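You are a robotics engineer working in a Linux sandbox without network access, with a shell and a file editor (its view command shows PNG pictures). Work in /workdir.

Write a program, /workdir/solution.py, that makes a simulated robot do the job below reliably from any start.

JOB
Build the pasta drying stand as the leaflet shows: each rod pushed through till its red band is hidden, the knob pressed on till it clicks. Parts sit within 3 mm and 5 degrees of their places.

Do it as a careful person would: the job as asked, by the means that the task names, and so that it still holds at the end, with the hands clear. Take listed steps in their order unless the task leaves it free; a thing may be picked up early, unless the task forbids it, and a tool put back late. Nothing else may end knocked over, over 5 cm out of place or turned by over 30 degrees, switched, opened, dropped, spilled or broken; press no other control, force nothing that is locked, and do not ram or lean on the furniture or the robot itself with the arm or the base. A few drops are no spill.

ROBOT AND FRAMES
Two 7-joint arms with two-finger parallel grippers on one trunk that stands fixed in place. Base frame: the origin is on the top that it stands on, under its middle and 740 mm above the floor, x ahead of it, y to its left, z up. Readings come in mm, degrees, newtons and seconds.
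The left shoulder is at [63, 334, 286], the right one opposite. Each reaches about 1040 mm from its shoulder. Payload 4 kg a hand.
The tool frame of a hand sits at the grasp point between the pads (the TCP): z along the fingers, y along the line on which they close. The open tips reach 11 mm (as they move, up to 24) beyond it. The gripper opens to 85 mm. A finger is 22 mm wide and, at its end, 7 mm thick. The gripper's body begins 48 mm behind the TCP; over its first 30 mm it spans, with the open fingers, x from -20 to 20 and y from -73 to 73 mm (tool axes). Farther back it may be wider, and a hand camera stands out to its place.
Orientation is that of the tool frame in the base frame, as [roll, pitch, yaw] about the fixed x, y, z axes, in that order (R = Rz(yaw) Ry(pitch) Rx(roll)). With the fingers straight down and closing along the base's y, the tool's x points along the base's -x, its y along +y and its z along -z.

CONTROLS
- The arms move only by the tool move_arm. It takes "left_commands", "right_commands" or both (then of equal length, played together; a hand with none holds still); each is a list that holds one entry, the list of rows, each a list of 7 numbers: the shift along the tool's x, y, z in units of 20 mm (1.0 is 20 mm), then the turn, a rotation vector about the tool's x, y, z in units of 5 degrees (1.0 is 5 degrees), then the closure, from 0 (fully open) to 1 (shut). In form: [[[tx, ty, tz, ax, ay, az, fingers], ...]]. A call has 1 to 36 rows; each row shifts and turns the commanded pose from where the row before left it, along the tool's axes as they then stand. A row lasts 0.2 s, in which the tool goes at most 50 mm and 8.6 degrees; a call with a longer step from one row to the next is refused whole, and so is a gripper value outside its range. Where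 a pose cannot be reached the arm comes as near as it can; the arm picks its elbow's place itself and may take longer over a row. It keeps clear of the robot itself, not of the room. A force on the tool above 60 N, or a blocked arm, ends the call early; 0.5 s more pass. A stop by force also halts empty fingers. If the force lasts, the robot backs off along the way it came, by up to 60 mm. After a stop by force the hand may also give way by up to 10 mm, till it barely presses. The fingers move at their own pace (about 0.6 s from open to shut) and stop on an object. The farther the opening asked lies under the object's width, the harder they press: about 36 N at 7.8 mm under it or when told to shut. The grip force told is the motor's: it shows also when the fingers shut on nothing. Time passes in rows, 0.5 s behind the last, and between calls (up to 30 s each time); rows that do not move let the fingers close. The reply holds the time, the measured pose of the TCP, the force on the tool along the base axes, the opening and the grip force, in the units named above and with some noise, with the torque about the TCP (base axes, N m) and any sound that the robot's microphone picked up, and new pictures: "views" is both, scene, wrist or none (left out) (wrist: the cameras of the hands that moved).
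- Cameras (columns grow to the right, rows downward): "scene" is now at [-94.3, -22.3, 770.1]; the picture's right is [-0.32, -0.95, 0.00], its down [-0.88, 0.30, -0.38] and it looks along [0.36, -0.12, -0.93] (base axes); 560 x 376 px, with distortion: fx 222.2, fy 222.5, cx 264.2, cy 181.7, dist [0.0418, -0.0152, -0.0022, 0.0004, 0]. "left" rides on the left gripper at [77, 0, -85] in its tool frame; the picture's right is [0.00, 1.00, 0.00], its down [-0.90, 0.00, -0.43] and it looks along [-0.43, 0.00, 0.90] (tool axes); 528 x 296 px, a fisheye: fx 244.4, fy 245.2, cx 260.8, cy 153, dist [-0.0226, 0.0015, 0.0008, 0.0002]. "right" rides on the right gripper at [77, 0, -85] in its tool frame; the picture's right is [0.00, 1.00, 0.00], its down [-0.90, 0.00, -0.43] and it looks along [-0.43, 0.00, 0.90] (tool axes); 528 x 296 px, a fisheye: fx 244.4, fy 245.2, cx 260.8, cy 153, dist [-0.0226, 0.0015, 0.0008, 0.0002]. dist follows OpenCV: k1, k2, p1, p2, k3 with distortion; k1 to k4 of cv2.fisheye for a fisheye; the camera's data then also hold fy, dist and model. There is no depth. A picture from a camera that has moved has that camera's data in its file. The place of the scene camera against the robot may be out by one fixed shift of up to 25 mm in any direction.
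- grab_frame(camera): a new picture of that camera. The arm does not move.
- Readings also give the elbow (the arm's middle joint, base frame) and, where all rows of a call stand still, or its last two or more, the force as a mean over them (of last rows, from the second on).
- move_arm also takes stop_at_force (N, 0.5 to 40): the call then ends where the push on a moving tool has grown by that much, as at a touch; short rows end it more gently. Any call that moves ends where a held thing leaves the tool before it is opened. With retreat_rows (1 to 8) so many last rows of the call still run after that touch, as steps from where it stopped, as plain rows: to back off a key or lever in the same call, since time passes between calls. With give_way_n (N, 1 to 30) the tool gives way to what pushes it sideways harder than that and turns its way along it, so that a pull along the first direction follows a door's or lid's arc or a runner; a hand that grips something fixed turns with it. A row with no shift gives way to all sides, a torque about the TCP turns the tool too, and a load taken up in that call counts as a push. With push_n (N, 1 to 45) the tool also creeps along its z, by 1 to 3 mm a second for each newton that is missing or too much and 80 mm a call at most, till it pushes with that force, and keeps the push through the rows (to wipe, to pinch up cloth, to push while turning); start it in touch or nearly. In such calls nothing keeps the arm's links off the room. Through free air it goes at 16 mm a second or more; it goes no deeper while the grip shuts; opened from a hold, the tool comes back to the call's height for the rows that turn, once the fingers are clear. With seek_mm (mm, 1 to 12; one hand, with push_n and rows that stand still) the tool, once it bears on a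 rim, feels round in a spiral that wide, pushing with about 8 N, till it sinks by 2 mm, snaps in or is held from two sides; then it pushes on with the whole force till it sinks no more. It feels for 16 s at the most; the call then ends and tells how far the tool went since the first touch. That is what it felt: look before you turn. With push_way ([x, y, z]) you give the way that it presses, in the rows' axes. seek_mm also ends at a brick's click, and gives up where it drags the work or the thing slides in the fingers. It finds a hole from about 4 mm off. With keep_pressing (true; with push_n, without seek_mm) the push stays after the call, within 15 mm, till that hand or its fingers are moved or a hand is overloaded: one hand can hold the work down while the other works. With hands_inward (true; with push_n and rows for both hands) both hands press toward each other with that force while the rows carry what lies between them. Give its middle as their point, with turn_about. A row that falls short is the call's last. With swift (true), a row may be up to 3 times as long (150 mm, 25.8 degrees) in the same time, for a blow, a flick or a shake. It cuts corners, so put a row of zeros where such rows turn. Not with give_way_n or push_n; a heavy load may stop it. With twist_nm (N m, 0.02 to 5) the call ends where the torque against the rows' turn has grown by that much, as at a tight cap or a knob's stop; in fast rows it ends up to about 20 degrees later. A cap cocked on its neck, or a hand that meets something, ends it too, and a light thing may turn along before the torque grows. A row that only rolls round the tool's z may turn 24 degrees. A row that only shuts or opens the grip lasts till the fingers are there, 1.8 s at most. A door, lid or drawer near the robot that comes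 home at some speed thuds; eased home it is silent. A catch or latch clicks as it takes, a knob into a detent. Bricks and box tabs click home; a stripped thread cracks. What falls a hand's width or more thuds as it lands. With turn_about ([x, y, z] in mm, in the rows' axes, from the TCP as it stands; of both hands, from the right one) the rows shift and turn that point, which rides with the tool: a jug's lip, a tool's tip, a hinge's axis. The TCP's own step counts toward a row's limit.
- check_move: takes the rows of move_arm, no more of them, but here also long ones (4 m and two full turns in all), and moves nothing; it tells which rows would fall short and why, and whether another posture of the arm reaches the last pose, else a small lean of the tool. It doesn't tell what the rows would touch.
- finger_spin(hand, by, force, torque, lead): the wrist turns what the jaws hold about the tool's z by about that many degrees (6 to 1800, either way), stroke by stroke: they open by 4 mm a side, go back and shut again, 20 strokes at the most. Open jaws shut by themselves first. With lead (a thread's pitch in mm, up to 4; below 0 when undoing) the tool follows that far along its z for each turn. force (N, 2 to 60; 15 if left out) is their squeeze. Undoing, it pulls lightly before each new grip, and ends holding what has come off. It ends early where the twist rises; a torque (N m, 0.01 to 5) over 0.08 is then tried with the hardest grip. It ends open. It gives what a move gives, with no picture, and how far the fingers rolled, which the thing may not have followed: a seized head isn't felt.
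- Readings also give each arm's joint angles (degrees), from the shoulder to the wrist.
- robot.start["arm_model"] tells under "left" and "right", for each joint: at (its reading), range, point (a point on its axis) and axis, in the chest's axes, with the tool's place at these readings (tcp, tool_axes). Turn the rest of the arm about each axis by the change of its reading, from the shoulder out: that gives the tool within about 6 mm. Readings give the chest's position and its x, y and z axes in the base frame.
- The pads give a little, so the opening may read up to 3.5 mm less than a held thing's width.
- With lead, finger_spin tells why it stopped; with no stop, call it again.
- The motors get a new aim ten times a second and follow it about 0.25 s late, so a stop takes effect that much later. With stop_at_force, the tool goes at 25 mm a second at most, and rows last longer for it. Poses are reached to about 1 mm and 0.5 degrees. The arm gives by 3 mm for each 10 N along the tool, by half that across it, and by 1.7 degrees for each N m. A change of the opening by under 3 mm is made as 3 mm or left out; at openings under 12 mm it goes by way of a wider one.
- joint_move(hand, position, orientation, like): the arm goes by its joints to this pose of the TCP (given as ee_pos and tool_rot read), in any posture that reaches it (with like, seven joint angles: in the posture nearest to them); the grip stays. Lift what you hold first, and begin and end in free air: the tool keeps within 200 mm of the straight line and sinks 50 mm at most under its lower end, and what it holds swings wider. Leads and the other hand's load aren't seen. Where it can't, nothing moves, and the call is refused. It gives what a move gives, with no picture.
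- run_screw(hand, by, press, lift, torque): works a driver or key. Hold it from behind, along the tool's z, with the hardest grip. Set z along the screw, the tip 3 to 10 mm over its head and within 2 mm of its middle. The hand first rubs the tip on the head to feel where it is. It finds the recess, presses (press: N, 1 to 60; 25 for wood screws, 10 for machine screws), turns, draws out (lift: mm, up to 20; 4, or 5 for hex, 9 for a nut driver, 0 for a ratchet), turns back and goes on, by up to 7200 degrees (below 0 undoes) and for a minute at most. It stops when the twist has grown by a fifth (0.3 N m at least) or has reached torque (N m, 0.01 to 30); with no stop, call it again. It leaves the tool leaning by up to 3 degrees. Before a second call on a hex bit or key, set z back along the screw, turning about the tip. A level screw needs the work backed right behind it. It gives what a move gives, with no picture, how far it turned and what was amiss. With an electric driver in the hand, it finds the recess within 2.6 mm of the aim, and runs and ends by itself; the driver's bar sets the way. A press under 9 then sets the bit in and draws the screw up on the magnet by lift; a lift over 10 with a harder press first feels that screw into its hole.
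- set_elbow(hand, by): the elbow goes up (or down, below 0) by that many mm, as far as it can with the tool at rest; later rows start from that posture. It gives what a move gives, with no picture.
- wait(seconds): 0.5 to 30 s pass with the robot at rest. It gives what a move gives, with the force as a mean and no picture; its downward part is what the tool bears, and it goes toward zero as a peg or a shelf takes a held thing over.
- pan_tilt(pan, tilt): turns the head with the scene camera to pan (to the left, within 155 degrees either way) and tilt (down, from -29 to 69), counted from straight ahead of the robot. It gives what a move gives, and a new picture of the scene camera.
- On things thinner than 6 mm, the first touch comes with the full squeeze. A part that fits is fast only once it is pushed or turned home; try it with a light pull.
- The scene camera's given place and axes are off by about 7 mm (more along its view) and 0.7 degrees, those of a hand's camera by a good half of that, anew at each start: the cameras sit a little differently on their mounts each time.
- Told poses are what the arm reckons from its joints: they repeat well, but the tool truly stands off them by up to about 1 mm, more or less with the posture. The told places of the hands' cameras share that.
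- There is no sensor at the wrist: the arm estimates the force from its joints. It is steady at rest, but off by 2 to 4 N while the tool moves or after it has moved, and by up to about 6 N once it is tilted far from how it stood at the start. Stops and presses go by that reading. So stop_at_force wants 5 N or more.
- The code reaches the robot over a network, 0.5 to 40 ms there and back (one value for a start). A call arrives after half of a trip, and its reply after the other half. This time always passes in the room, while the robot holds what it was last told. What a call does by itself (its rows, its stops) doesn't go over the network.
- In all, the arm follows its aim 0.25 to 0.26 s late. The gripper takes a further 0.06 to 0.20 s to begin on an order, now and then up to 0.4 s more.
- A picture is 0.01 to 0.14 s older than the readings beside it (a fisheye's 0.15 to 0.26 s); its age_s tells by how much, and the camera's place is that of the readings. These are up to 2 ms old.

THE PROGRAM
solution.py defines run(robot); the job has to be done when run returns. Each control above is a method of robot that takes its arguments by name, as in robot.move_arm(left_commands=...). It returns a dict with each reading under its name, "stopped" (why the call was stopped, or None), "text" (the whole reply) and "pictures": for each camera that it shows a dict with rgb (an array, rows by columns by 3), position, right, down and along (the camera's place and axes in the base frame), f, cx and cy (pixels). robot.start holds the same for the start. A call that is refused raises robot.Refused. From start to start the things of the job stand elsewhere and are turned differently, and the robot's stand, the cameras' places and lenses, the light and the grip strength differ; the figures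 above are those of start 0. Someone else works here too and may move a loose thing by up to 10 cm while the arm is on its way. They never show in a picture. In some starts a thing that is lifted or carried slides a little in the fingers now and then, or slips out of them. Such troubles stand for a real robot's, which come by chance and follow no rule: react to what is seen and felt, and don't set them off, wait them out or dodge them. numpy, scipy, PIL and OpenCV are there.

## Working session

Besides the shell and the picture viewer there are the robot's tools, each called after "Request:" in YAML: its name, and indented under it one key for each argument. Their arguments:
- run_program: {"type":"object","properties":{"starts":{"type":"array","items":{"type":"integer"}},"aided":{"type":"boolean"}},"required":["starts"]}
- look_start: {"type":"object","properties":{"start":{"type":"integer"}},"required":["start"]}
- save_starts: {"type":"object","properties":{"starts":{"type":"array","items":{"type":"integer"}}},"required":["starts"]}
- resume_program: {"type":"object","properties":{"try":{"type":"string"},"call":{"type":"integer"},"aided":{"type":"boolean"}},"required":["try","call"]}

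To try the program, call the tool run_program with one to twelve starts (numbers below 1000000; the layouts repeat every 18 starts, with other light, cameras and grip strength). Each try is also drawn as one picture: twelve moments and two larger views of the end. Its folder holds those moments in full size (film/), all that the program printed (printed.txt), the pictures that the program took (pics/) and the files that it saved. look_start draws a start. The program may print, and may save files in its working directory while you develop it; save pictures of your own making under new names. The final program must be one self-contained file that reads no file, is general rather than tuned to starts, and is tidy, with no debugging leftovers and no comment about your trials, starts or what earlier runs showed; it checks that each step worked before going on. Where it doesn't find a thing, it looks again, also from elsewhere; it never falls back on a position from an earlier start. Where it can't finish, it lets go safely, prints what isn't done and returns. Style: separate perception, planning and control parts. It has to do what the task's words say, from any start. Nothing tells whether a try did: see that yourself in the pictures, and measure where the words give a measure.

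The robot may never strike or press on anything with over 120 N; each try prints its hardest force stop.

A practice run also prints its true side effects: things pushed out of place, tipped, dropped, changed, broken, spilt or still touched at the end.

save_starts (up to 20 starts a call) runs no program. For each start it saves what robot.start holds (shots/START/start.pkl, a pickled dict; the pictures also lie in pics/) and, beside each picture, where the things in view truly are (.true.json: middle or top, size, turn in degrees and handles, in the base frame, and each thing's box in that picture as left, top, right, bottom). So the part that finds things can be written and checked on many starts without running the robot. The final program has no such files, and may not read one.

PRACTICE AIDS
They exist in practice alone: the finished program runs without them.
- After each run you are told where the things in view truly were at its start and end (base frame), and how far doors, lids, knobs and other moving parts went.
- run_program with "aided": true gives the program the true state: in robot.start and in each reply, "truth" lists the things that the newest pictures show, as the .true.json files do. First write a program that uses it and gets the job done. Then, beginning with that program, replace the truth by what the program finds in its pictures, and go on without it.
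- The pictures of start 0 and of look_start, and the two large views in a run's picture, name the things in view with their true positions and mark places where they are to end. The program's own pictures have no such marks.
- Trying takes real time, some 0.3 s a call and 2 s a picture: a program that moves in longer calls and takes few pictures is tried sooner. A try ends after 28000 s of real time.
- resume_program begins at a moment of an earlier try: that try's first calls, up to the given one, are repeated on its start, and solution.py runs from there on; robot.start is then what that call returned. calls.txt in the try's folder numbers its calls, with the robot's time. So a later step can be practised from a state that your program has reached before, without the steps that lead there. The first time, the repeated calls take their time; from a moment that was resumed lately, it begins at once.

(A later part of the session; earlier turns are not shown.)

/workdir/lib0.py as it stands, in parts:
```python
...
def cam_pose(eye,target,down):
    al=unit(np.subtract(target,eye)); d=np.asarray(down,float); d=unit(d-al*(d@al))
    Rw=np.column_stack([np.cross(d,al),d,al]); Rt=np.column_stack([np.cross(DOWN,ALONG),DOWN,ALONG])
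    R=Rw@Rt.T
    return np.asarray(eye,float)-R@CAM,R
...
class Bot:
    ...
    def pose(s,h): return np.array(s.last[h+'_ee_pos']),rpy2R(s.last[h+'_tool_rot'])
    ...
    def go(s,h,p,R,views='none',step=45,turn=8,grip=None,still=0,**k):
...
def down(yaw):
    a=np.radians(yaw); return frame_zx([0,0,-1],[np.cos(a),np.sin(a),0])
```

Request:
run_program:
  starts: [2]
  aided: true

```text
start 2: the program ran to its end; ended at 2 s after 1 calls; force stops 0; side effects: none; picture: runs/003_start2/film.png
truly, at the start (base frame, mm): lower foot bar middle [248.0, -190.0, 15.0], turned 75.0 degrees; upper foot bar middle [216.0, 62.0, 15.0], turned 170.0 degrees; drilled post middle [319.0, 162.0, 27.0], turned 90.0 degrees; drying rod middle [325.0, -657.0, 18.0], turned 180.0 degrees; drying rod middle [325.0, -626.0, 18.0], turned -180.0 degrees; drying rod middle [325.0, -597.0, 18.0], turned -180.0 degrees; drying rod middle [325.0, -568.0, 18.0], turned -180.0 degrees; drying rod middle [325.0, -541.0, 18.0], turned 180.0 degrees; drying rod middle [325.0, -512.0, 18.0], turned 180.0 degrees; drying rod middle [325.0, -483.0, 18.0], turned 180.0 degrees; drying rod middle [326.0, -734.0, 6.0], turned -6.0 degrees; drying rod middle [440.0, -312.0, 6.0], turned 67.0 degrees; acorn knob middle [455.0, -64.0, 17.0], turned 45.0 degrees; leaflet middle [-26.0, -618.0, 133.0], turned 103.0 degrees
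truly, at the end (base frame, mm): lower foot bar middle [248.0, -190.0, 15.0], turned 75.0 degrees; upper foot bar middle [216.0, 62.0, 15.0], turned 170.0 degrees; drilled post middle [319.0, 162.0, 27.0], turned 90.0 degrees; drying rod middle [325.0, -657.0, 18.0], turned 180.0 degrees; drying rod middle [325.0, -626.0, 18.0], turned -180.0 degrees; drying rod middle [325.0, -597.0, 18.0], turned -180.0 degrees; drying rod middle [325.0, -568.0, 18.0], turned -180.0 degrees; drying rod middle [325.0, -541.0, 18.0], turned 180.0 degrees; drying rod middle [325.0, -512.0, 18.0], turned 180.0 degrees; drying rod middle [325.0, -483.0, 18.0], turned 180.0 degrees; drying rod middle [326.0, -734.0, 6.0], turned -6.0 degrees; drying rod middle [440.0, -312.0, 6.0], turned 67.0 degrees; acorn knob middle [455.0, -64.0, 17.0], turned 45.0 degrees; leaflet middle [-26.0, -618.0, 133.0], turned 103.0 degrees
/workdir/runs/003_start2 ['.link', 'solution.py', 'printed.txt', 'pics'] True
['Refused', 'start']
time: 1.8
left_ee_pos: [536.0, -88.7, 262.8]
left_tool_rot: [180.0, 0.0, -180.0]
left_ft_force: [0.0, 0.0, -0.1]
left_torque: [-0.04, 0.02, 0.01]
left_gripper_width: 85.3
left_gripper_force: 0.1
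left_joint angles: [42.5, 49.4, 4.2, 38.2, -3.2, 92.4, 140.1]
left_elbow: [299.0, 117.8, 558.8]
right_ee_pos: [170.8, -662.2, 338.0]
right_tool_rot: [180.0, 0.0, -179.9]
right_ft_force: [0.0, -0.1, 0.0]
right_torque: [0.04, 0.01, 0.0]
right_gripper_width: 85.3
right_gripper_force: 0.1
right_joint angles: [-45.4, 5.4, 29.6, 95.7, -2.7, 79.6, -104.6]
right_elbow: [86.1, -364.9, 703.9]
chest position: [0.1, -0.1, 286.0]
chest axes: [[1.0, 0.0, 0.0], [0.0, 1.0, 0.0], [0.0, 0.0, 1.0]]
head pan, tilt: [-90.0, 54.9]
dict_keys(['stopped', 'text', 'time', 'left_ee_pos', 'left_tool_rot', 'left_ft_force', 'left_torque', 'left_gripper_width', 'left_gripper_force', 'left_joint angles', 'left_elbow', 'right_ee_pos', 'right_tool_rot', 'right_ft_force', 'right_torque', 'right_gripper_width', 'right_gripper_force', 'right_joint angles', 'right_elbow', 'chest position', 'chest axes', 'head pan, tilt', 'truth', 'pictures'])
```

```bash
cd /workdir; ls -la runs/003_start2 runs/003_start2/*/; cat runs/003_start2/calls.txt
```

```text
runs/003_start2:
total 1060
drwxr-xr-x 4 agent agent    4096 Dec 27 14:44 .
drwxr-xr-x 4 agent agent    4096 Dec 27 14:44 ..
-rw-r--r-- 1 agent agent      17 Jan  1  1970 calls.txt
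drwxr-xr-x 2 agent agent    4096 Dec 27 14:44 film
-rw-r--r-- 1 agent agent 1052955 Jan  1  1970 film.png
drwxr-xr-x 2 agent agent    4096 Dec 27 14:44 pics
-rw-r--r-- 1 agent agent    1213 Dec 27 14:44 printed.txt
-rw-r--r-- 1 agent agent     275 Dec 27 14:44 solution.py

runs/003_start2/film/:
total 3164
drwxr-xr-x 2 agent agent   4096 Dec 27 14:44 .
drwxr-xr-x 4 agent agent   4096 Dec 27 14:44 ..
-rw-r--r-- 1 agent agent 338799 Jan  1  1970 00_0s.png
-rw-r--r-- 1 agent agent 338799 Jan  1  1970 01_0s.png
-rw-r--r-- 1 agent agent 338799 Jan  1  1970 02_0s.png
-rw-r--r-- 1 agent agent 245248 Jan  1  1970 03_2s.png
-rw-r--r-- 1 agent agent 245248 Jan  1  1970 04_2s.png
-rw-r--r-- 1 agent agent 245248 Jan  1  1970 05_2s.png
-rw-r--r-- 1 agent agent 245248 Jan  1  1970 06_2s.png
-rw-r--r-- 1 agent agent 245248 Jan  1  1970 07_2s.png
-rw-r--r-- 1 agent agent 245248 Jan  1  1970 08_2s.png
-rw-r--r-- 1 agent agent 245171 Jan  1  1970 09_2s.png
-rw-r--r-- 1 agent agent 245171 Jan  1  1970 10_2s.png
-rw-r--r-- 1 agent agent 245171 Jan  1  1970 11_2s.png

runs/003_start2/pics/:
total 1156
drwxr-xr-x 2 agent agent   4096 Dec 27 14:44 .
drwxr-xr-x 4 agent agent   4096 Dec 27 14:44 ..
-rw-r--r-- 1 agent agent    265 Jan  1  1970 000_left.json
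-rw-r--r-- 1 agent agent 257679 Jan  1  1970 000_left.png
-rw-r--r-- 1 agent agent    266 Jan  1  1970 000_right.json
-rw-r--r-- 1 agent agent 225191 Jan  1  1970 000_right.png
-rw-r--r-- 1 agent agent    274 Jan  1  1970 000_scene.json
-rw-r--r-- 1 agent agent 355792 Jan  1  1970 000_scene.png
-rw-r--r-- 1 agent agent    272 Jan  1  1970 001_scene.json
-rw-r--r-- 1 agent agent 317040 Jan  1  1970 001_scene.png
1 1.8 s pan_tilt
```

View /workdir/runs/003_start2/film.png

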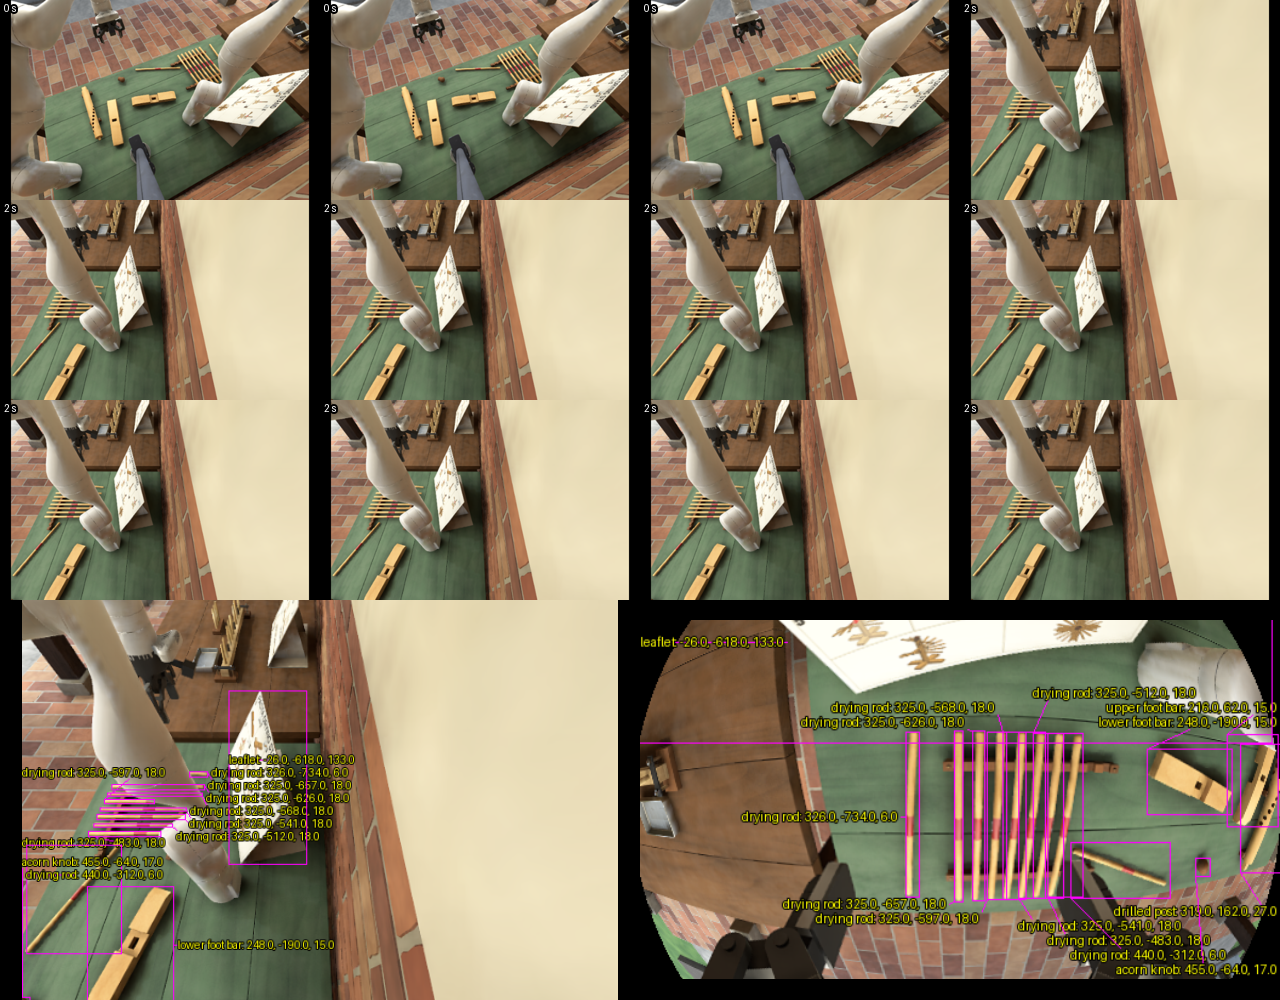

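```bash
cd /workdir; cat > solution.py <<'EOF'
import sys,os
sys.path.insert(0,'/workdir')
from lib0 import *
def run(robot):
    b=Bot(robot)
    print(robot.start['truth'])
    b.go('right',[330,-560,330],down(180))
    b.go('right',[330,-560,330],down(-90))
    b.go('right',[330,-560,330],down(10))
    n=np.array([.974,.225,0]); t=np.array([-.225,.974,0]); c=np.array([10,-610,140.])
    p,R=cam_pose(c+n*250+[0,0,230],c,[0,0,-1]); b.go('right',p,R,views='wrist')
    for dy,dz in [(-90,60),(90,60),(90,-60),(-90,-60)]:
        cc=c+t*dy+[0,0,dz]-n*dz*0.4
        p,R=cam_pose(cc+n*150+[0,0,110],cc,[0,0,-1]); b.go('right',p,R,views='wrist')
    # parts with left
    for eye,tg in [([319,162,330],[319,162,27]),([230,162,190],[230,162,27]),([420,162,190],[420,162,27]),([216,62,200],[216,62,30]),([248,-170,200],[248,-190,30]),([455,-64,150],[455,-64,17])]:
        p,R=cam_pose(eye,tg,[1,0,0]) ; 
        b.go('left',p,R,views='wrist')
EOF
```

```text
(no output)
```

Request:
run_program:
  starts: [2]
  aided: true

```text
start 2: the program ran to its end; ended at 32 s after 14 calls; force stops 0; side effects: none; picture: runs/004_start2/film.png
truly, at the start (base frame, mm): lower foot bar middle [248.0, -190.0, 15.0], turned 75.0 degrees; upper foot bar middle [216.0, 62.0, 15.0], turned 170.0 degrees; drilled post middle [319.0, 162.0, 27.0], turned 90.0 degrees; drying rod middle [325.0, -657.0, 18.0], turned 180.0 degrees; drying rod middle [325.0, -626.0, 18.0], turned -180.0 degrees; drying rod middle [325.0, -597.0, 18.0], turned -180.0 degrees; drying rod middle [325.0, -568.0, 18.0], turned -180.0 degrees; drying rod middle [325.0, -541.0, 18.0], turned 180.0 degrees; drying rod middle [325.0, -512.0, 18.0], turned 180.0 degrees; drying rod middle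 [325.0, -483.0, 18.0], turned 180.0 degrees; drying rod middle [326.0, -734.0, 6.0], turned -6.0 degrees; drying rod middle [440.0, -312.0, 6.0], turned 67.0 degrees; acorn knob middle [455.0, -64.0, 17.0], turned 45.0 degrees; leaflet middle [-26.0, -618.0, 133.0], turned 103.0 degrees
truly, at the end (base frame, mm): lower foot bar middle [248.0, -190.0, 15.0], turned 75.0 degrees; upper foot bar middle [216.0, 62.0, 15.0], turned 170.0 degrees; drilled post middle [319.0, 162.0, 27.0], turned 90.0 degrees; drying rod middle [325.0, -657.0, 18.0], turned 180.0 degrees; drying rod middle [325.0, -568.0, 18.0], turned -180.0 degrees; drying rod middle [325.0, -541.0, 18.0], turned 180.0 degrees; drying rod middle [325.0, -512.0, 18.0], turned 180.0 degrees; drying rod middle [325.0, -483.0, 18.0], turned 180.0 degrees; drying rod middle [440.0, -312.0, 6.0], turned 67.0 degrees; acorn knob middle [455.0, -64.0, 17.0], turned 45.0 degrees; leaflet middle [-26.0, -618.0, 133.0], turned 103.0 degrees
_z': [11.0, 25.0]}, {'name': 'drying rod', 'centre': [326.0, -734.0, 6.0], 'size': [300.0, 12.0, 12.0], 'yaw': -6.0, 'tilt': 0, 'foot_top_z': [0.0, 12.0]}, {'name': 'drying rod', 'centre': [440.0, -312.0, 6.0], 'size': [300.0, 12.0, 12.0], 'yaw': 67.0, 'tilt': 0, 'foot_top_z': [0.0, 12.0]}, {'name': 'acorn knob', 'centre': [455.0, -64.0, 17.0], 'size': [34.0, 34.0, 42.0], 'yaw': 45.0, 'tilt': 90, 'foot_top_z': [0.0, 34.0]}, {'name': 'leaflet', 'centre': [-26.0, -618.0, 133.0], 'size': [420.0, 193.0, 265.0], 'yaw': 103.0, 'tilt': 0, 'foot_top_z': [0.0, 265.0]}]
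go right [ 330 -560  330] err [-0.5 -0.6  0.3] [0. 0. 0.] None [-26.1, 6.2, 16.6, 95.8, -1.8, 78.3, -136.9] [-0.4, -1.3, 0.3] 85.3
go right [ 330 -560  330] err [0.3 0.6 0.6] [ 0.2 -0.1 -0.2] None [-31.1, 6.2, 10.9, 95.6, -1.4, 78.3, -48.1] [0.6, -0.7, -0.8] 85.3
go right [ 330 -560  330] err [0.3 0.5 0.5] [-0.1  0.1  0.4] None [-36.6, 6.3, 4.3, 95.5, -0.3, 78.3, 51.4] [-1.0, -0.2, 0.1] 85.3
go right [ 196.5 -566.9  271.3] err [ 0.3  0.4 -0.7] [-0.1  0.1 -0.3] None [-16.2, 39.5, 8.7, 103.3, 32.6, 101.5, -154.9] [0.0, 1.5, -0.6] 85.3
go right [  85.7 -684.9  218.4] err [ 0.5 -0.4 -0.2] [ 0.2  0.  -0.3] None [-30.2, 48.9, 17.3, 110.0, 47.9, 83.3, -154.1] [-0.1, 1.0, 0.6] 85.3
go right [  45.2 -509.5  218.4] err [-1.5  0.1 -0.3] [0.1 0.  0.7] None [-6.0, 44.9, 20.6, 135.3, 31.2, 72.7, -166.6] [0.5, 0.2, -0.8] 85.3
go right [  91.9 -498.7   98.4] err [ 0.9 -0.4 -0.2] [ 0.1 -0.1 -0.1] None [5.5, 68.9, 30.0, 122.9, 12.8, 62.9, -154.3] [-0.4, 0.5, -1.0] 85.3
go right [ 132.4 -674.1   98.4] err [-0.9 -1.4  0.9] [-0.1 -0.1 -0.7] None [-12.3, 72.5, 38.8, 100.8, 23.7, 69.2, -141.7] [0.3, 1.4, -1.6] 85.3
go left [352.  162.  220.2] err [ 0.8 -0.5 -0.1] [ 0.  -0.1 -0. ] None [21.1, 26.6, -0.5, 94.4, -9.0, 82.9, 161.4] [-1.5, 0.7, 1.4] 85.3
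go left [263.  162.   80.2] err [-0.2  0.  -0.3] [0.1 0.  0.1] None [22.6, 33.5, -5.2, 119.1, -11.1, 50.9, 161.2] [-0.2, 1.2, 0.2] 85.3
go left [453.  162.   80.2] err [-0.5  0.5  0.9] [ 0.  -0.1  0.1] None [14.7, 48.4, -5.1, 82.6, -4.4, 73.3, 163.3] [0.0, 1.4, 0.0] 85.3
go left [249.   62.   90.2] err [-1.   0.5  0. ] [ 0.  -0.1  0.1] None [31.7, 35.8, -11.5, 110.6, -12.4, 53.9, 146.9] [1.6, 0.1, 1.2] 85.3
go left [ 281.  -182.8   90.9] err [-1.8 -0.5 -0.1] [ 0.1  0.2 -0.4] None [47.5, 53.7, -12.5, 70.2, -15.7, 67.5, 133.4] [0.6, 0.6, 0.4] 85.3
go left [488.  -64.   40.2] err [0.5 0.2 0.1] [-0.5  0.1  0.1] None [32.5, 69.4, -7.1, 42.5, -8.5, 89.0, 145.5] [-1.2, 0.7, 0.6] 85.3
```

```bash
cd /workdir; cat > mont.py <<'EOF'
import sys,cv2,numpy as np
out,cols,scale=sys.argv[1],int(sys.argv[2]),float(sys.argv[3])
ims=[]
for f in sys.argv[4:]:
    im=cv2.imread(f); im=cv2.resize(im,None,fx=scale,fy=scale,interpolation=cv2.INTER_CUBIC)
    cv2.putText(im,f.split('/')[-1][:-4],(3,14),0,0.5,(0,255,255),1); ims.append(im)
h=max(i.shape[0] for i in ims); w=max(i.shape[1] for i in ims)
ims=[np.pad(i,((0,h-i.shape[0]),(0,w-i.shape[1]),(0,0))) for i in ims]
while len(ims)%cols: ims.append(np.zeros_like(ims[0]))
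cv2.imwrite(out,np.vstack([np.hstack(ims[i:i+cols]) for i in range(0,len(ims),cols)]))
EOF
ls runs/004_start2/pics; python3 mont.py tmp/a.png 1 2.5 runs/004_start2/pics/00[1]_right.png; python3 mont.py tmp/b.png 2 1.8 runs/004_start2/pics/00[2-5]_right.png;  python3 mont.py tmp/c.png 2 1.7 runs/004_start2/pics/0{06,07,08,09,10,11}_left.png
```

```text
000_left.json
000_left.png
000_right.json
000_right.png
000_scene.json
000_scene.png
005_right.json
005_right.png
007_right.json
007_right.png
008_right.json
008_right.png
009_right.json
009_right.png
010_right.json
010_right.png
012_left.json
012_left.png
013_left.json
013_left.png
014_left.json
014_left.png
016_left.json
016_left.png
017_left.json
017_left.png
018_left.json
018_left.png[ WARN:0@0.015] global loadsave.cpp:275 findDecoder imread_('runs/004_start2/pics/00[1]_right.png'): can't open/read file: check file path/integrity
Traceback (most recent call last):
  File "/workdir/mont.py", line 5, in <module>
    im=cv2.imread(f); im=cv2.resize(im,None,fx=scale,fy=scale,interpolation=cv2.INTER_CUBIC)
                         ~~~~~~~~~~^^^^^^^^^^^^^^^^^^^^^^^^^^^^^^^^^^^^^^^^^^^^^^^^^^^^^^^^^
cv2.error: OpenCV(4.12.0) /io/opencv/modules/imgproc/src/resize.cpp:4208: error: (-215:Assertion failed) !ssize.empty() in function 'resize'

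[ WARN:0@0.013] global loadsave.cpp:275 findDecoder imread_('runs/004_start2/pics/006_left.png'): can't open/read file: check file path/integrity
Traceback (most recent call last):
  File "/workdir/mont.py", line 5, in <module>
    im=cv2.imread(f); im=cv2.resize(im,None,fx=scale,fy=scale,interpolation=cv2.INTER_CUBIC)
                         ~~~~~~~~~~^^^^^^^^^^^^^^^^^^^^^^^^^^^^^^^^^^^^^^^^^^^^^^^^^^^^^^^^^
cv2.error: OpenCV(4.12.0) /io/opencv/modules/imgproc/src/resize.cpp:4208: error: (-215:Assertion failed) !ssize.empty() in function 'resize'
```

View /workdir/tmp/a.png

```text
The path /workdir/tmp/a.png does not exist. Please provide a valid path.
```

View /workdir/tmp/b.png

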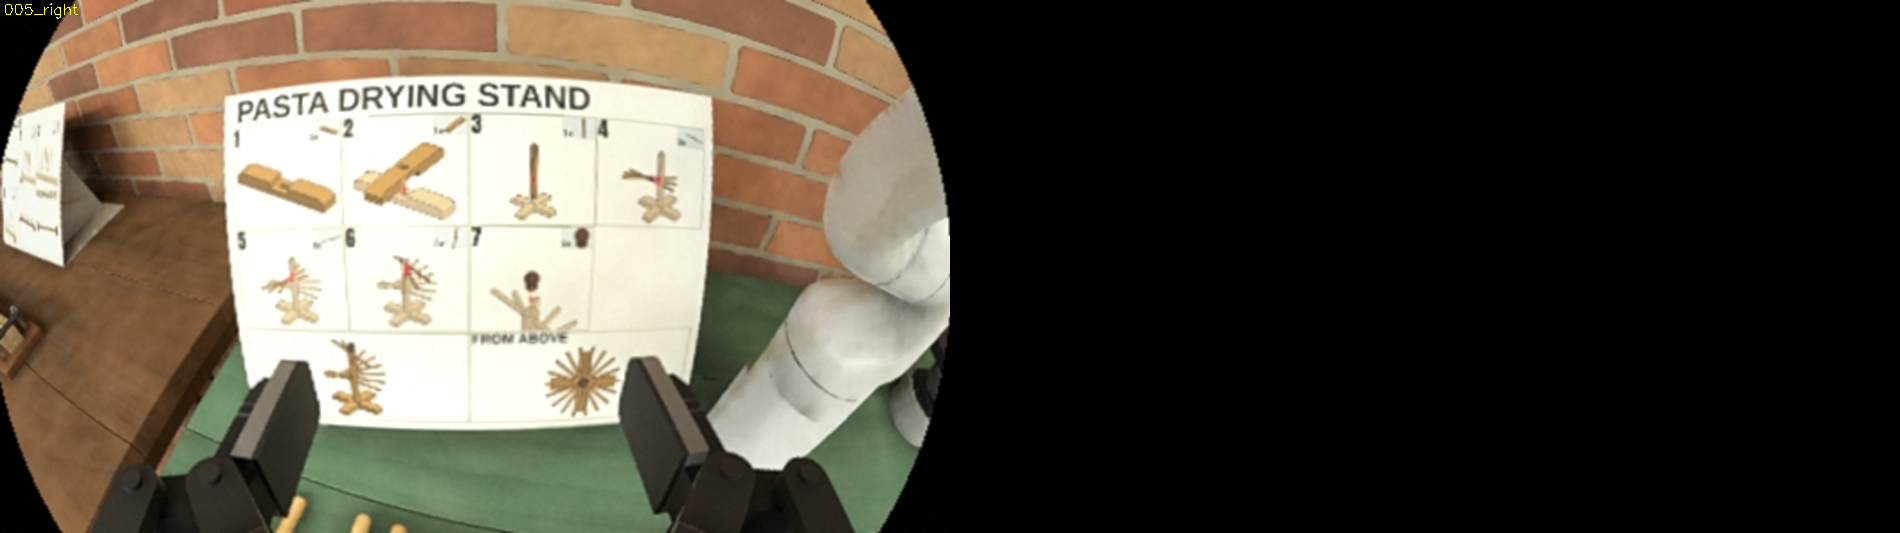

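View /workdir/tmp/c.png

```text
The path /workdir/tmp/c.png does not exist. Please provide a valid path.
```

```bash
cd /workdir; python3 mont.py tmp/b.png 2 1.8 runs/004_start2/pics/0{07,08,09,10}_right.png;  python3 mont.py tmp/c.png 2 1.7 runs/004_start2/pics/01*_left.png
```

```text
(no output)
```

View /workdir/tmp/b.png

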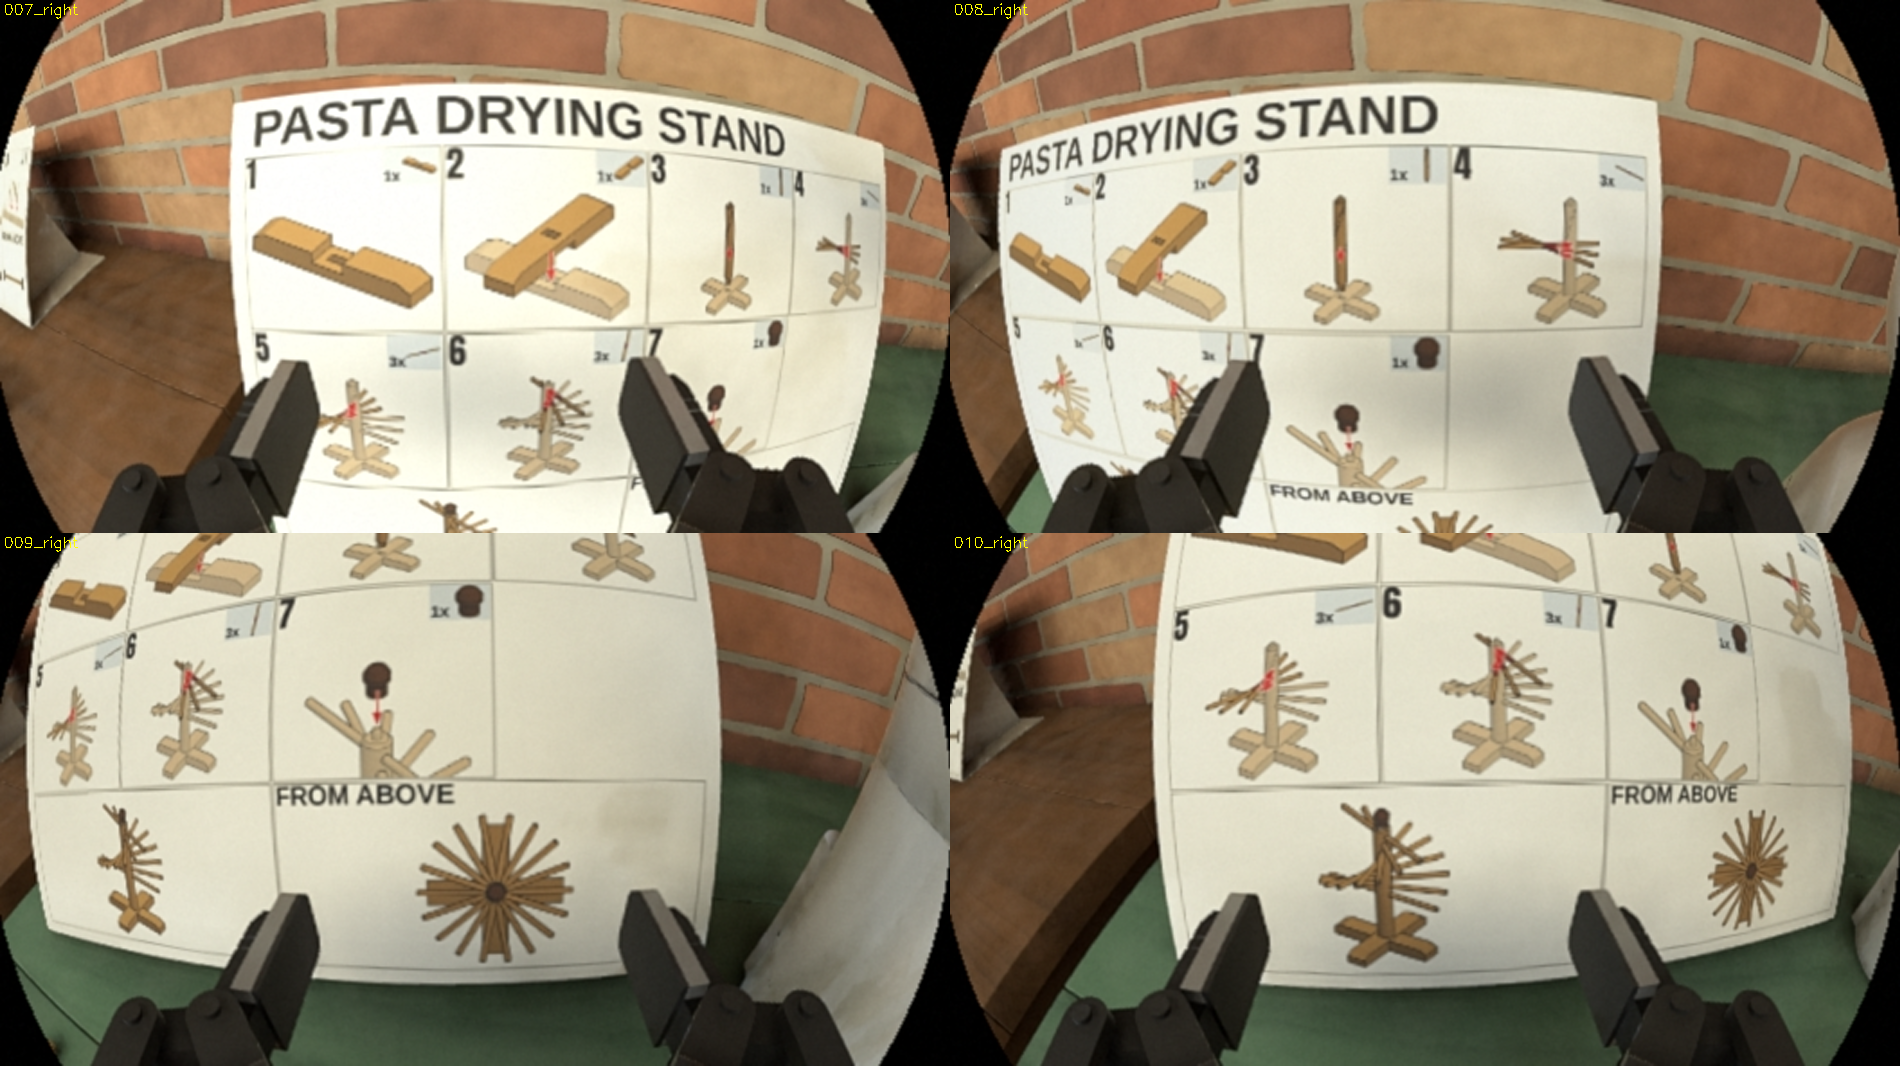

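View /workdir/tmp/c.png

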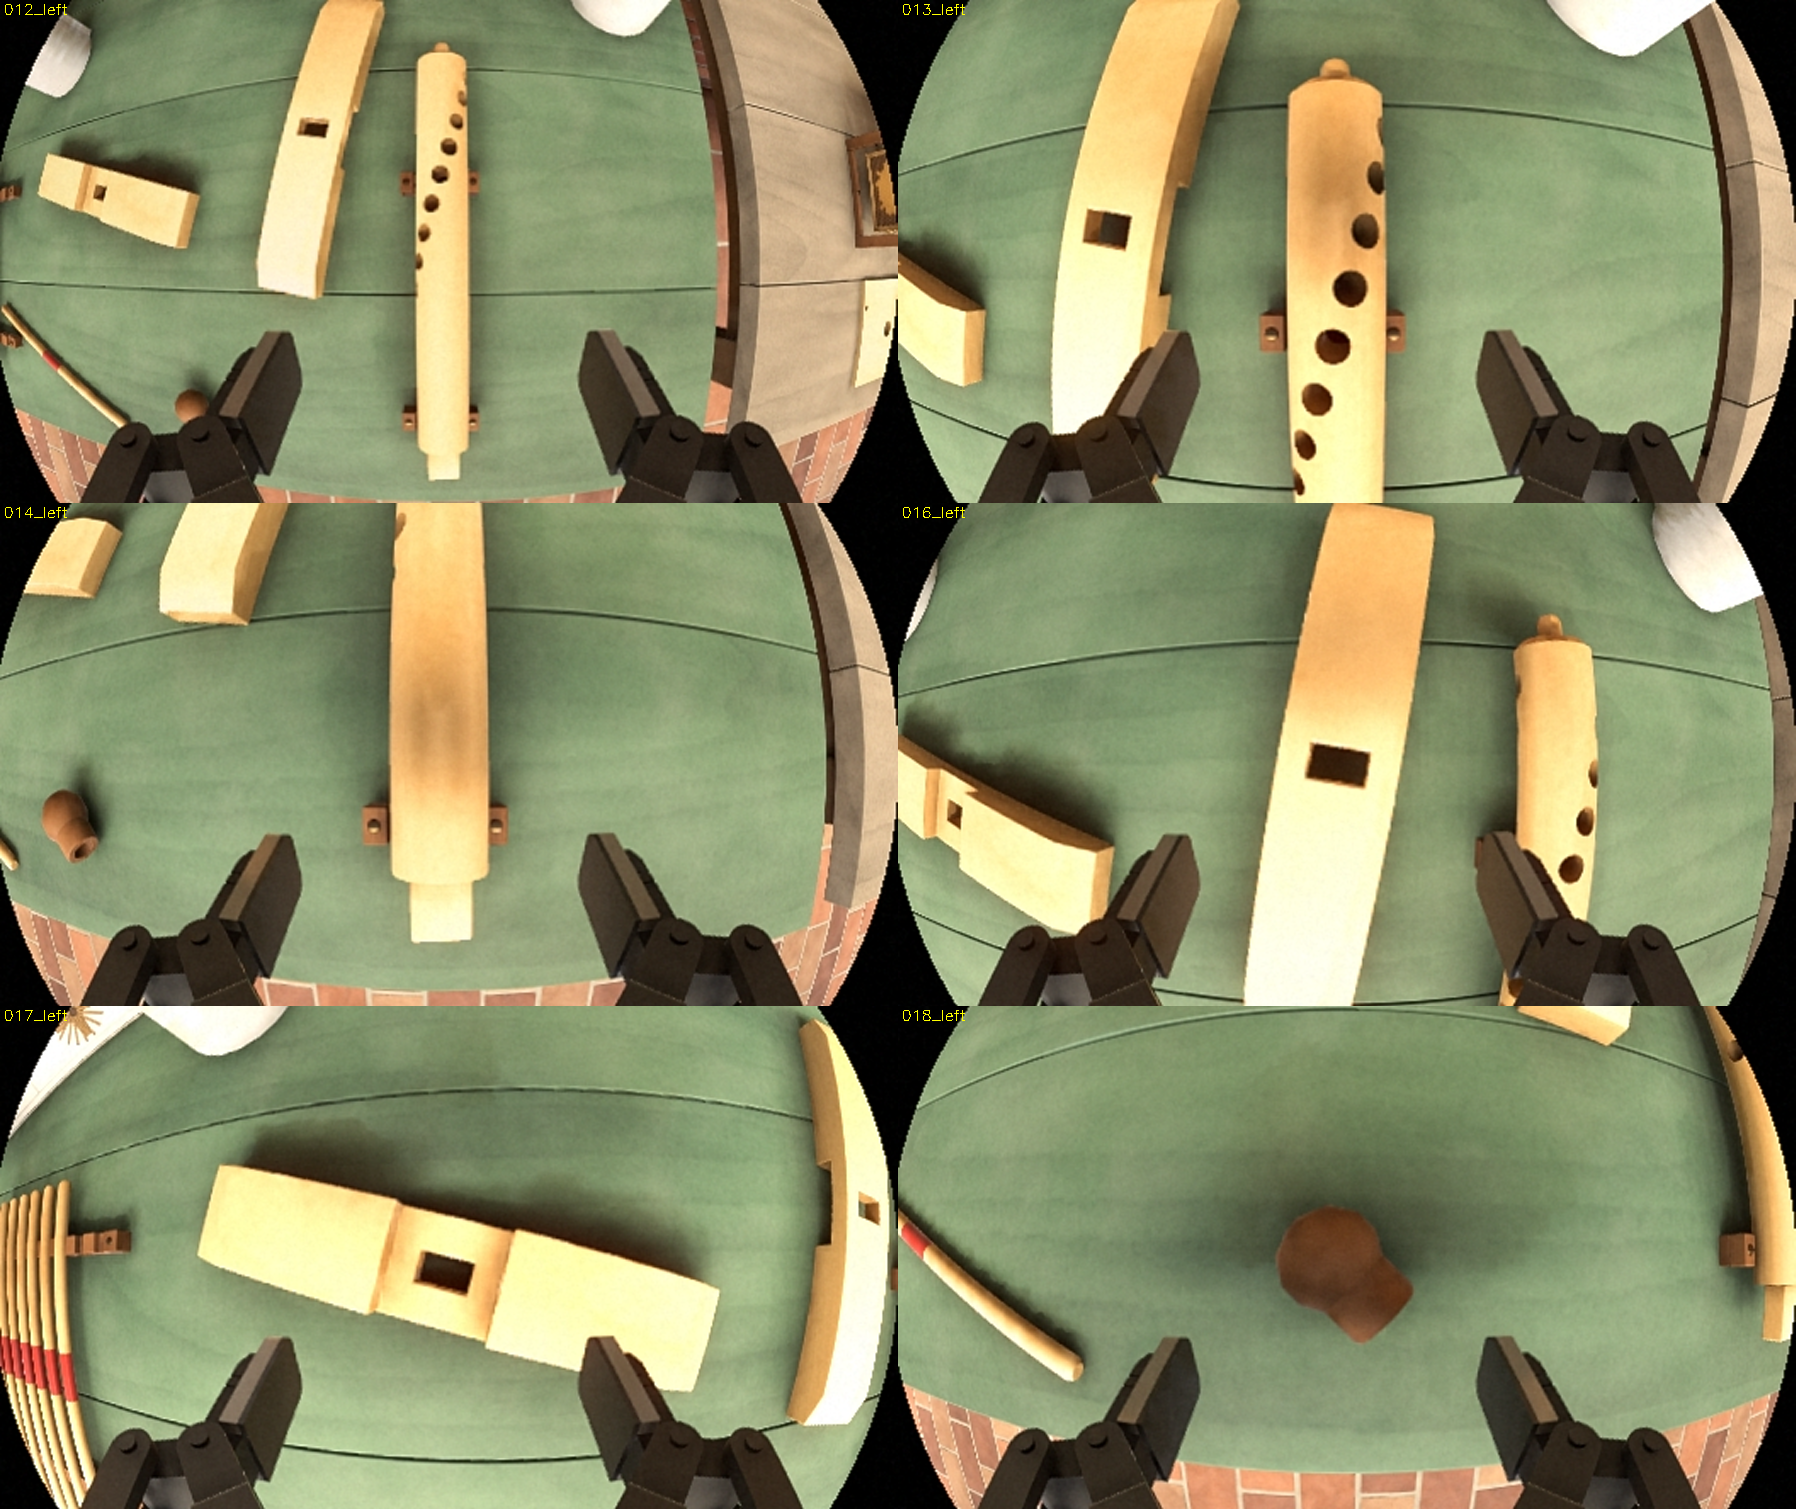

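```bash
cd /workdir; cat > solution.py <<'EOF'
import sys,os
sys.path.insert(0,'/workdir')
from lib0 import *
def run(robot):
    b=Bot(robot)
    log=[]
    def shot(h,eye,tg,dn):
        p,R=cam_pose(eye,tg,dn); r=b.go(h,p,R,still=3)
        g=robot.grab_frame(camera=h); log.append((h,g))
    b.go('right',[250,-660,330],down(180))
    L='left'
    b.go(L,[400,0,260],down(180))
    shot(L,[250,100,290],[270,100,27],[1,0,0])
    shot(L,[200,30,260],[260,110,27],[1,1,0])
    shot(L,[260,10,230],[260,110,27],[0,1,0])
    shot(L,[260,40,160],[230,162,27],[0,1,0])
    shot(L,[350,70,160],[450,162,27],[0,1,0])
    shot(L,[440,110,160],[470,162,27],[0,1,0])
    shot(L,[180,110,160],[160,162,27],[0,1,0])
    shot(L,[216,-40,150],[216,62,20],[0,1,0])
    shot(L,[216,62,190],[216,62,20],[0,1,0])
    shot(L,[216,62,190],[216,62,20],[1,0,0])
    shot(L,[260,220,230],[260,110,27],[0.2,-1,0])
    shot(L,[260,162,170],[230,162,27],[0.2,-1,0])
    shot(L,[440,190,160],[470,162,27],[0.2,-1,0])
    b.go(L,[400,0,200],down(180))
    shot(L,[430,-64,150],[455,-64,17],[1,-1,0])
    shot(L,[430,-100,150],[455,-64,17],[1,1,0])
    b.go(L,[400,250,260],down(180))
    H='right'
    b.go(H,[300,-300,260],down(180))
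    shot(H,[248,-190,200],[248,-190,20],[1,-.27,0])
    shot(H,[160,-165,170],[248,-190,20],[1,-.27,0])
    shot(H,[248,-230,200],[248,-190,20],[.27,1,0])
    shot(H,[440,-312,190],[440,-312,6],[1,-.4,0])
    shot(H,[325,-540,250],[325,-540,18],[1,0,0])
    shot(H,[200,-480,170],[240,-480,18],[1,0,0])
    shot(H,[325,-540,250],[325,-540,18],[0,-1,0])
    shot(H,[325,-400,150],[325,-540,18],[0,-1,0])
    b.go(H,[300,-400,260],down(180))
    for g in [0.3,0.55,0.7,0.86,1.0]:
        b.go(H,*b.pose(H),grip=g,still=5); log.append((H,robot.grab_frame(camera=H)))
    print(log[0][1].keys(),log[0][1]['text'])
    pickle.dump(log,open('log.pkl','wb'))
EOF
```

```text
(no output)
```

Request:
run_program:
  starts: [2]

```text
start 2: the program ran to its end; ended at 85 s after 62 calls; force stops 0; side effects: none; picture: runs/005_start2/film.png
truly, at the start (base frame, mm): lower foot bar middle [248.0, -190.0, 15.0], turned 75.0 degrees; upper foot bar middle [216.0, 62.0, 15.0], turned 170.0 degrees; drilled post middle [319.0, 162.0, 27.0], turned 90.0 degrees; drying rod middle [325.0, -657.0, 18.0], turned 180.0 degrees; drying rod middle [325.0, -626.0, 18.0], turned -180.0 degrees; drying rod middle [325.0, -597.0, 18.0], turned -180.0 degrees; drying rod middle [325.0, -568.0, 18.0], turned -180.0 degrees; drying rod middle [325.0, -541.0, 18.0], turned 180.0 degrees; drying rod middle [325.0, -512.0, 18.0], turned 180.0 degrees; drying rod middle [325.0, -483.0, 18.0], turned 180.0 degrees; drying rod middle [326.0, -734.0, 6.0], turned -6.0 degrees; drying rod middle [440.0, -312.0, 6.0], turned 67.0 degrees; acorn knob middle [455.0, -64.0, 17.0], turned 45.0 degrees; leaflet middle [-26.0, -618.0, 133.0], turned 103.0 degrees
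truly, at the end (base frame, mm): lower foot bar middle [248.0, -190.0, 15.0], turned 75.0 degrees; upper foot bar middle [216.0, 62.0, 15.0], turned 170.0 degrees; drilled post middle [319.0, 162.0, 27.0], turned 90.0 degrees; drying rod middle [325.0, -657.0, 18.0], turned 180.0 degrees; drying rod middle [325.0, -626.0, 18.0], turned -180.0 degrees; drying rod middle [325.0, -597.0, 18.0], turned -180.0 degrees; drying rod middle [325.0, -568.0, 18.0], turned -180.0 degrees; drying rod middle [325.0, -541.0, 18.0], turned 180.0 degrees; drying rod middle [325.0, -512.0, 18.0], turned 180.0 degrees; drying rod middle [325.0, -483.0, 18.0], turned 180.0 degrees; drying rod middle [326.0, -734.0, 6.0], turned -6.0 degrees; drying rod middle [440.0, -312.0, 6.0], turned 67.0 degrees; acorn knob middle [455.0, -64.0, 17.0], turned 45.0 degrees; leaflet middle [-26.0, -618.0, 133.0], turned 103.0 degrees
.5, 0.2, 0.7] 85.3
go left [472.2 -50.   55.8] err [-1.2 -0.  -1.2] [ 0.2  0.  -0.1] None [9.4, 75.8, -77.8, 73.6, 64.7, 81.3, 55.6] [1.0, 0.3, -0.5] 85.3
go left [400 250 260] err [-0.8  0.8 -1.4] [-0.3  0.1  0.2] None [-36.0, 60.1, -113.1, 105.0, 54.4, 101.2, 100.8] [2.1, -0.1, -0.4] 85.3
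go right [ 300 -300  260] err [ 1.9 -0.5  0.3] [0.  0.  0.1] None [-54.1, -7.8, -52.7, 119.6, -6.8, 65.3, -175.4] [-0.4, -0.9, -0.1] 85.3
go right [ 279.8 -198.6   90.2] err [-0.   0.6 -0.6] [ 0.1  0.  -0.3] None [-125.3, -47.6, -115.2, 120.3, -45.2, 75.4, -156.6] [0.6, 0.1, -0.4] 85.3
go right [ 242.2 -187.8   93.4] err [ 0.3 -0.5  0. ] [-0.1  0.   0. ] None [-81.5, -36.0, -97.1, 143.3, -54.9, 40.3, -168.2] [0.0, -1.1, -1.6] 85.3
go right [ 256.8 -175.1   99.7] err [-0.2 -0.5  0.7] [ 0.1 -0.2 -0. ] None [-97.4, -34.5, -120.0, 126.4, -28.1, 50.2, -108.4] [1.5, -0.2, -1.2] 85.3
go right [ 470.6 -324.2   80.2] err [ 0.2  0.6 -1.6] [0.1 0.3 0.1] None [-155.2, -63.2, -115.7, 84.7, -47.8, 93.3, -155.5] [0.2, 0.8, 0.8] 85.3
go right [ 358.  -540.   140.2] err [-0.2  0.7  0.5] [-0.1 -0.2 -0.2] None [-170.7, -53.5, -111.0, 94.9, -28.4, 79.5, -114.7] [0.2, 0.0, -0.3] 85.3
go right [ 259.8 -480.    72.2] err [ 0.2 -0.4 -0.6] [-0.2 -0.1  0. ] None [-167.9, -41.5, -113.2, 131.4, -42.7, 46.0, -94.8] [1.0, -1.4, -0.6] 85.3
go right [ 325.  -573.   140.2] err [-38.2  54.8 -40.6] [-7.  -6.9 53.6] None [-175.4, -69.3, -85.7, 114.7, -54.4, 92.4, -105.9] [-1.2, 0.4, 0.8] 85.3
go right [ 325.  -502.5   98.6] err [0.3 0.2 0.4] [-0.2  0.1 -0.1] None [-147.9, -86.9, -62.7, 135.0, -73.8, 86.1, -163.9] [-0.2, -1.3, -1.4] 85.3
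go right [ 300 -400  260] err [ 0.2 -0.3  0.7] [ 0.2 -0.1  0.1] None [-131.0, -46.9, -57.6, 118.8, -38.1, 91.0, -96.7] [0.0, -0.6, -0.6] 85.3
go right [ 300.2 -400.3  260.7] err [ 0.   0.  -0.1] [0. 0. 0.] None [-131.0, -46.9, -57.6, 118.8, -38.1, 91.0, -96.7] [0.1, -0.4, -0.6] 60.3
go right [ 300.2 -400.3  260.6] err [0. 0. 0.] [0. 0. 0.] None [-131.0, -46.9, -57.6, 118.8, -38.1, 91.0, -96.7] [0.1, -0.4, -0.6] 38.4
go right [ 300.2 -400.3  260.6] err [0. 0. 0.] [0. 0. 0.] None [-131.0, -46.9, -57.6, 118.8, -38.1, 91.0, -96.7] [0.1, -0.4, -0.6] 25.2
go right [ 300.2 -400.3  260.6] err [0. 0. 0.] [0. 0. 0.] None [-131.0, -46.9, -57.6, 118.8, -38.1, 91.0, -96.7] [0.1, -0.4, -0.6] 12.5
go right [ 300.2 -400.3  260.6] err [0. 0. 0.] [0. 0. 0.] None [-131.0, -46.9, -57.6, 118.8, -38.1, 91.0, -96.7] [0.1, -0.3, -0.7] 0.0
dict_keys(['stopped', 'text', 'taken', 'pictures']) taken
```

```bash
cd /workdir; ls runs/005*/pics | grep png | tr '\n' ' '
```

```text
000_left.png 000_right.png 000_scene.png 005_left.png 007_left.png 009_left.png 012_left.png 014_left.png 016_left.png 019_left.png 021_left.png 023_left.png 026_left.png 028_left.png 031_left.png 033_left.png 037_left.png 039_left.png 045_right.png 047_right.png 050_right.png 052_right.png 055_right.png 057_right.png 059_right.png 062_right.png 066_right.png 068_right.png 070_right.png 073_right.png 075_right.png 
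```

```bash
cd /workdir; grep '^go' runs/005_start2/printed.txt | head -19 | cut -c1-170; python3 mont.py tmp/b.png 3 1.2 $(ls runs/005_start2/pics/*_left.png | tail -n +2);  python3 mont.py tmp/c.png 3 1.2 $(ls runs/005_start2/pics/*_right.png | tail -n +2)
```

```text
go right [ 250 -660  330] err [-1.3 -0.4  0.2] [0. 0. 0.] None [-39.1, 10.0, 26.0, 92.0, -4.5, 79.1, -114.4] [0.1, -0.3, 0.5] 85.3
go left [400   0 260] err [-0.6  0.5  0.4] [-0.1 -0.1 -0. ] None [45.0, 24.4, 1.4, 84.0, -0.6, 71.5, 136.5] [0.4, 1.2, 0.4] 85.3
go left [291.2 100.  183. ] err [ 0.5 -0.1 -0.5] [ 0.1 -0.   0.3] None [33.3, 23.9, -0.4, 105.5, -12.2, 68.9, 152.2] [-1.1, 0.2, -0.3] 85.3
go left [248.   85.6 171.9] err [0.2 0.3 0.8] [-0.1  0.1 -0.4] None [63.3, 13.1, 16.8, 120.3, -8.4, 50.9, 94.0] [0.7, -0.2, -0.5] 85.3
go left [260.   88.1 146. ] err [ 0.   0.1 -0.5] [0.2 0.2 0.2] None [70.5, 15.8, 24.3, 124.1, -8.7, 42.6, 49.3] [1.4, -0.5, -0.6] 85.3
go left [246.8 137.8 101.6] err [-0.3 -0.3  0.2] [-0.2 -0.2 -0.3] None [65.8, 29.9, 24.4, 118.6, -9.7, 54.4, 57.0] [0.6, 0.9, 3.0] 85.3
go left [398.2 152.   95.9] err [ 0.4 -0.  -0.5] [0.  0.2 0.2] None [91.2, 39.1, 55.8, 143.9, 9.2, -12.1, 30.2] [0.8, -1.2, -1.3] 85.3
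go left [460.  180.   71.3] err [0.  0.4 0.8] [-0.   0.1 -0.1] None [13.3, 30.3, -9.5, 122.2, 19.3, 15.1, 51.5] [1.3, 0.0, 0.6] 85.3
go left [166.5 180.4  70.4] err [32.4 -1.4  0.5] [ 0.2 -2.6  0.1] None [-14.5, 56.2, -86.5, 145.3, 68.5, 54.1, -33.6] [-0.1, -0.2, -0.3] 85.3
go left [216.   53.8  83.9] err [ 0.3 -0.1 -1.2] [ 0.   0.3 -0.2] None [21.5, 56.5, -73.4, 116.1, 55.9, 73.1, -32.9] [0.4, 1.0, 1.0] 85.3
go left [216.   95.   80.2] err [ 0.9 -8.5  1.5] [ 7.5  0.3 -0.1] None [-8.2, 56.4, -86.0, 145.0, 87.6, 47.9, -50.0] [1.0, -0.3, 1.2] 85.3
go left [249.   62.   80.2] err [-0.5 -0.8  0.5] [-0.  -0.2 -0. ] None [-2.2, 84.9, -96.6, 109.5, 58.9, 86.5, 71.9] [0.9, 0.7, 0.8] 85.3
go left [267.3 139.4 148.7] err [ 0.7  0.  -0.3] [-0.4  0.2  0.2] None [-10.0, 78.6, -117.0, 126.3, 61.6, 97.7, 135.6] [1.1, 0.6, 0.1] 85.3
go left [243.6 129.6  61.2] err [-0.3  1.4  0.1] [ 0.2  0.  -0.1] None [9.0, 82.2, -87.6, 109.2, 57.3, 100.3, 142.6] [0.8, -0.2, 2.2] 85.3
go left [468.6 136.2  62.8] err [ 0.5 -0.8 -0.3] [-0.1 -0.1  0.1] None [-4.8, 77.7, -87.6, 102.4, 84.5, 99.3, 161.0] [1.4, 0.4, 0.8] 85.3
go left [400   0 200] err [-0.2 -0.1  0.7] [-0.   0.  -0.2] None [4.6, 62.2, -92.7, 88.7, 62.2, 93.1, 85.5] [0.7, 0.7, 0.8] 85.3
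go left [473.  -87.5  46.3] err [ 0.1  0.5 -0.8] [ 0.2  0.2 -0.1] None [32.2, 83.9, -81.2, 40.6, 77.5, 108.6, 151.4] [1.5, 0.2, 0.7] 85.3
go left [472.2 -50.   55.8] err [-1.2 -0.  -1.2] [ 0.2  0.  -0.1] None [9.4, 75.8, -77.8, 73.6, 64.7, 81.3, 55.6] [1.0, 0.3, -0.5] 85.3
go left [400 250 260] err [-0.8  0.8 -1.4] [-0.3  0.1  0.2] None [-36.0, 60.1, -113.1, 105.0, 54.4, 101.2, 100.8] [2.1, -0.1, -0.4] 85.3
```

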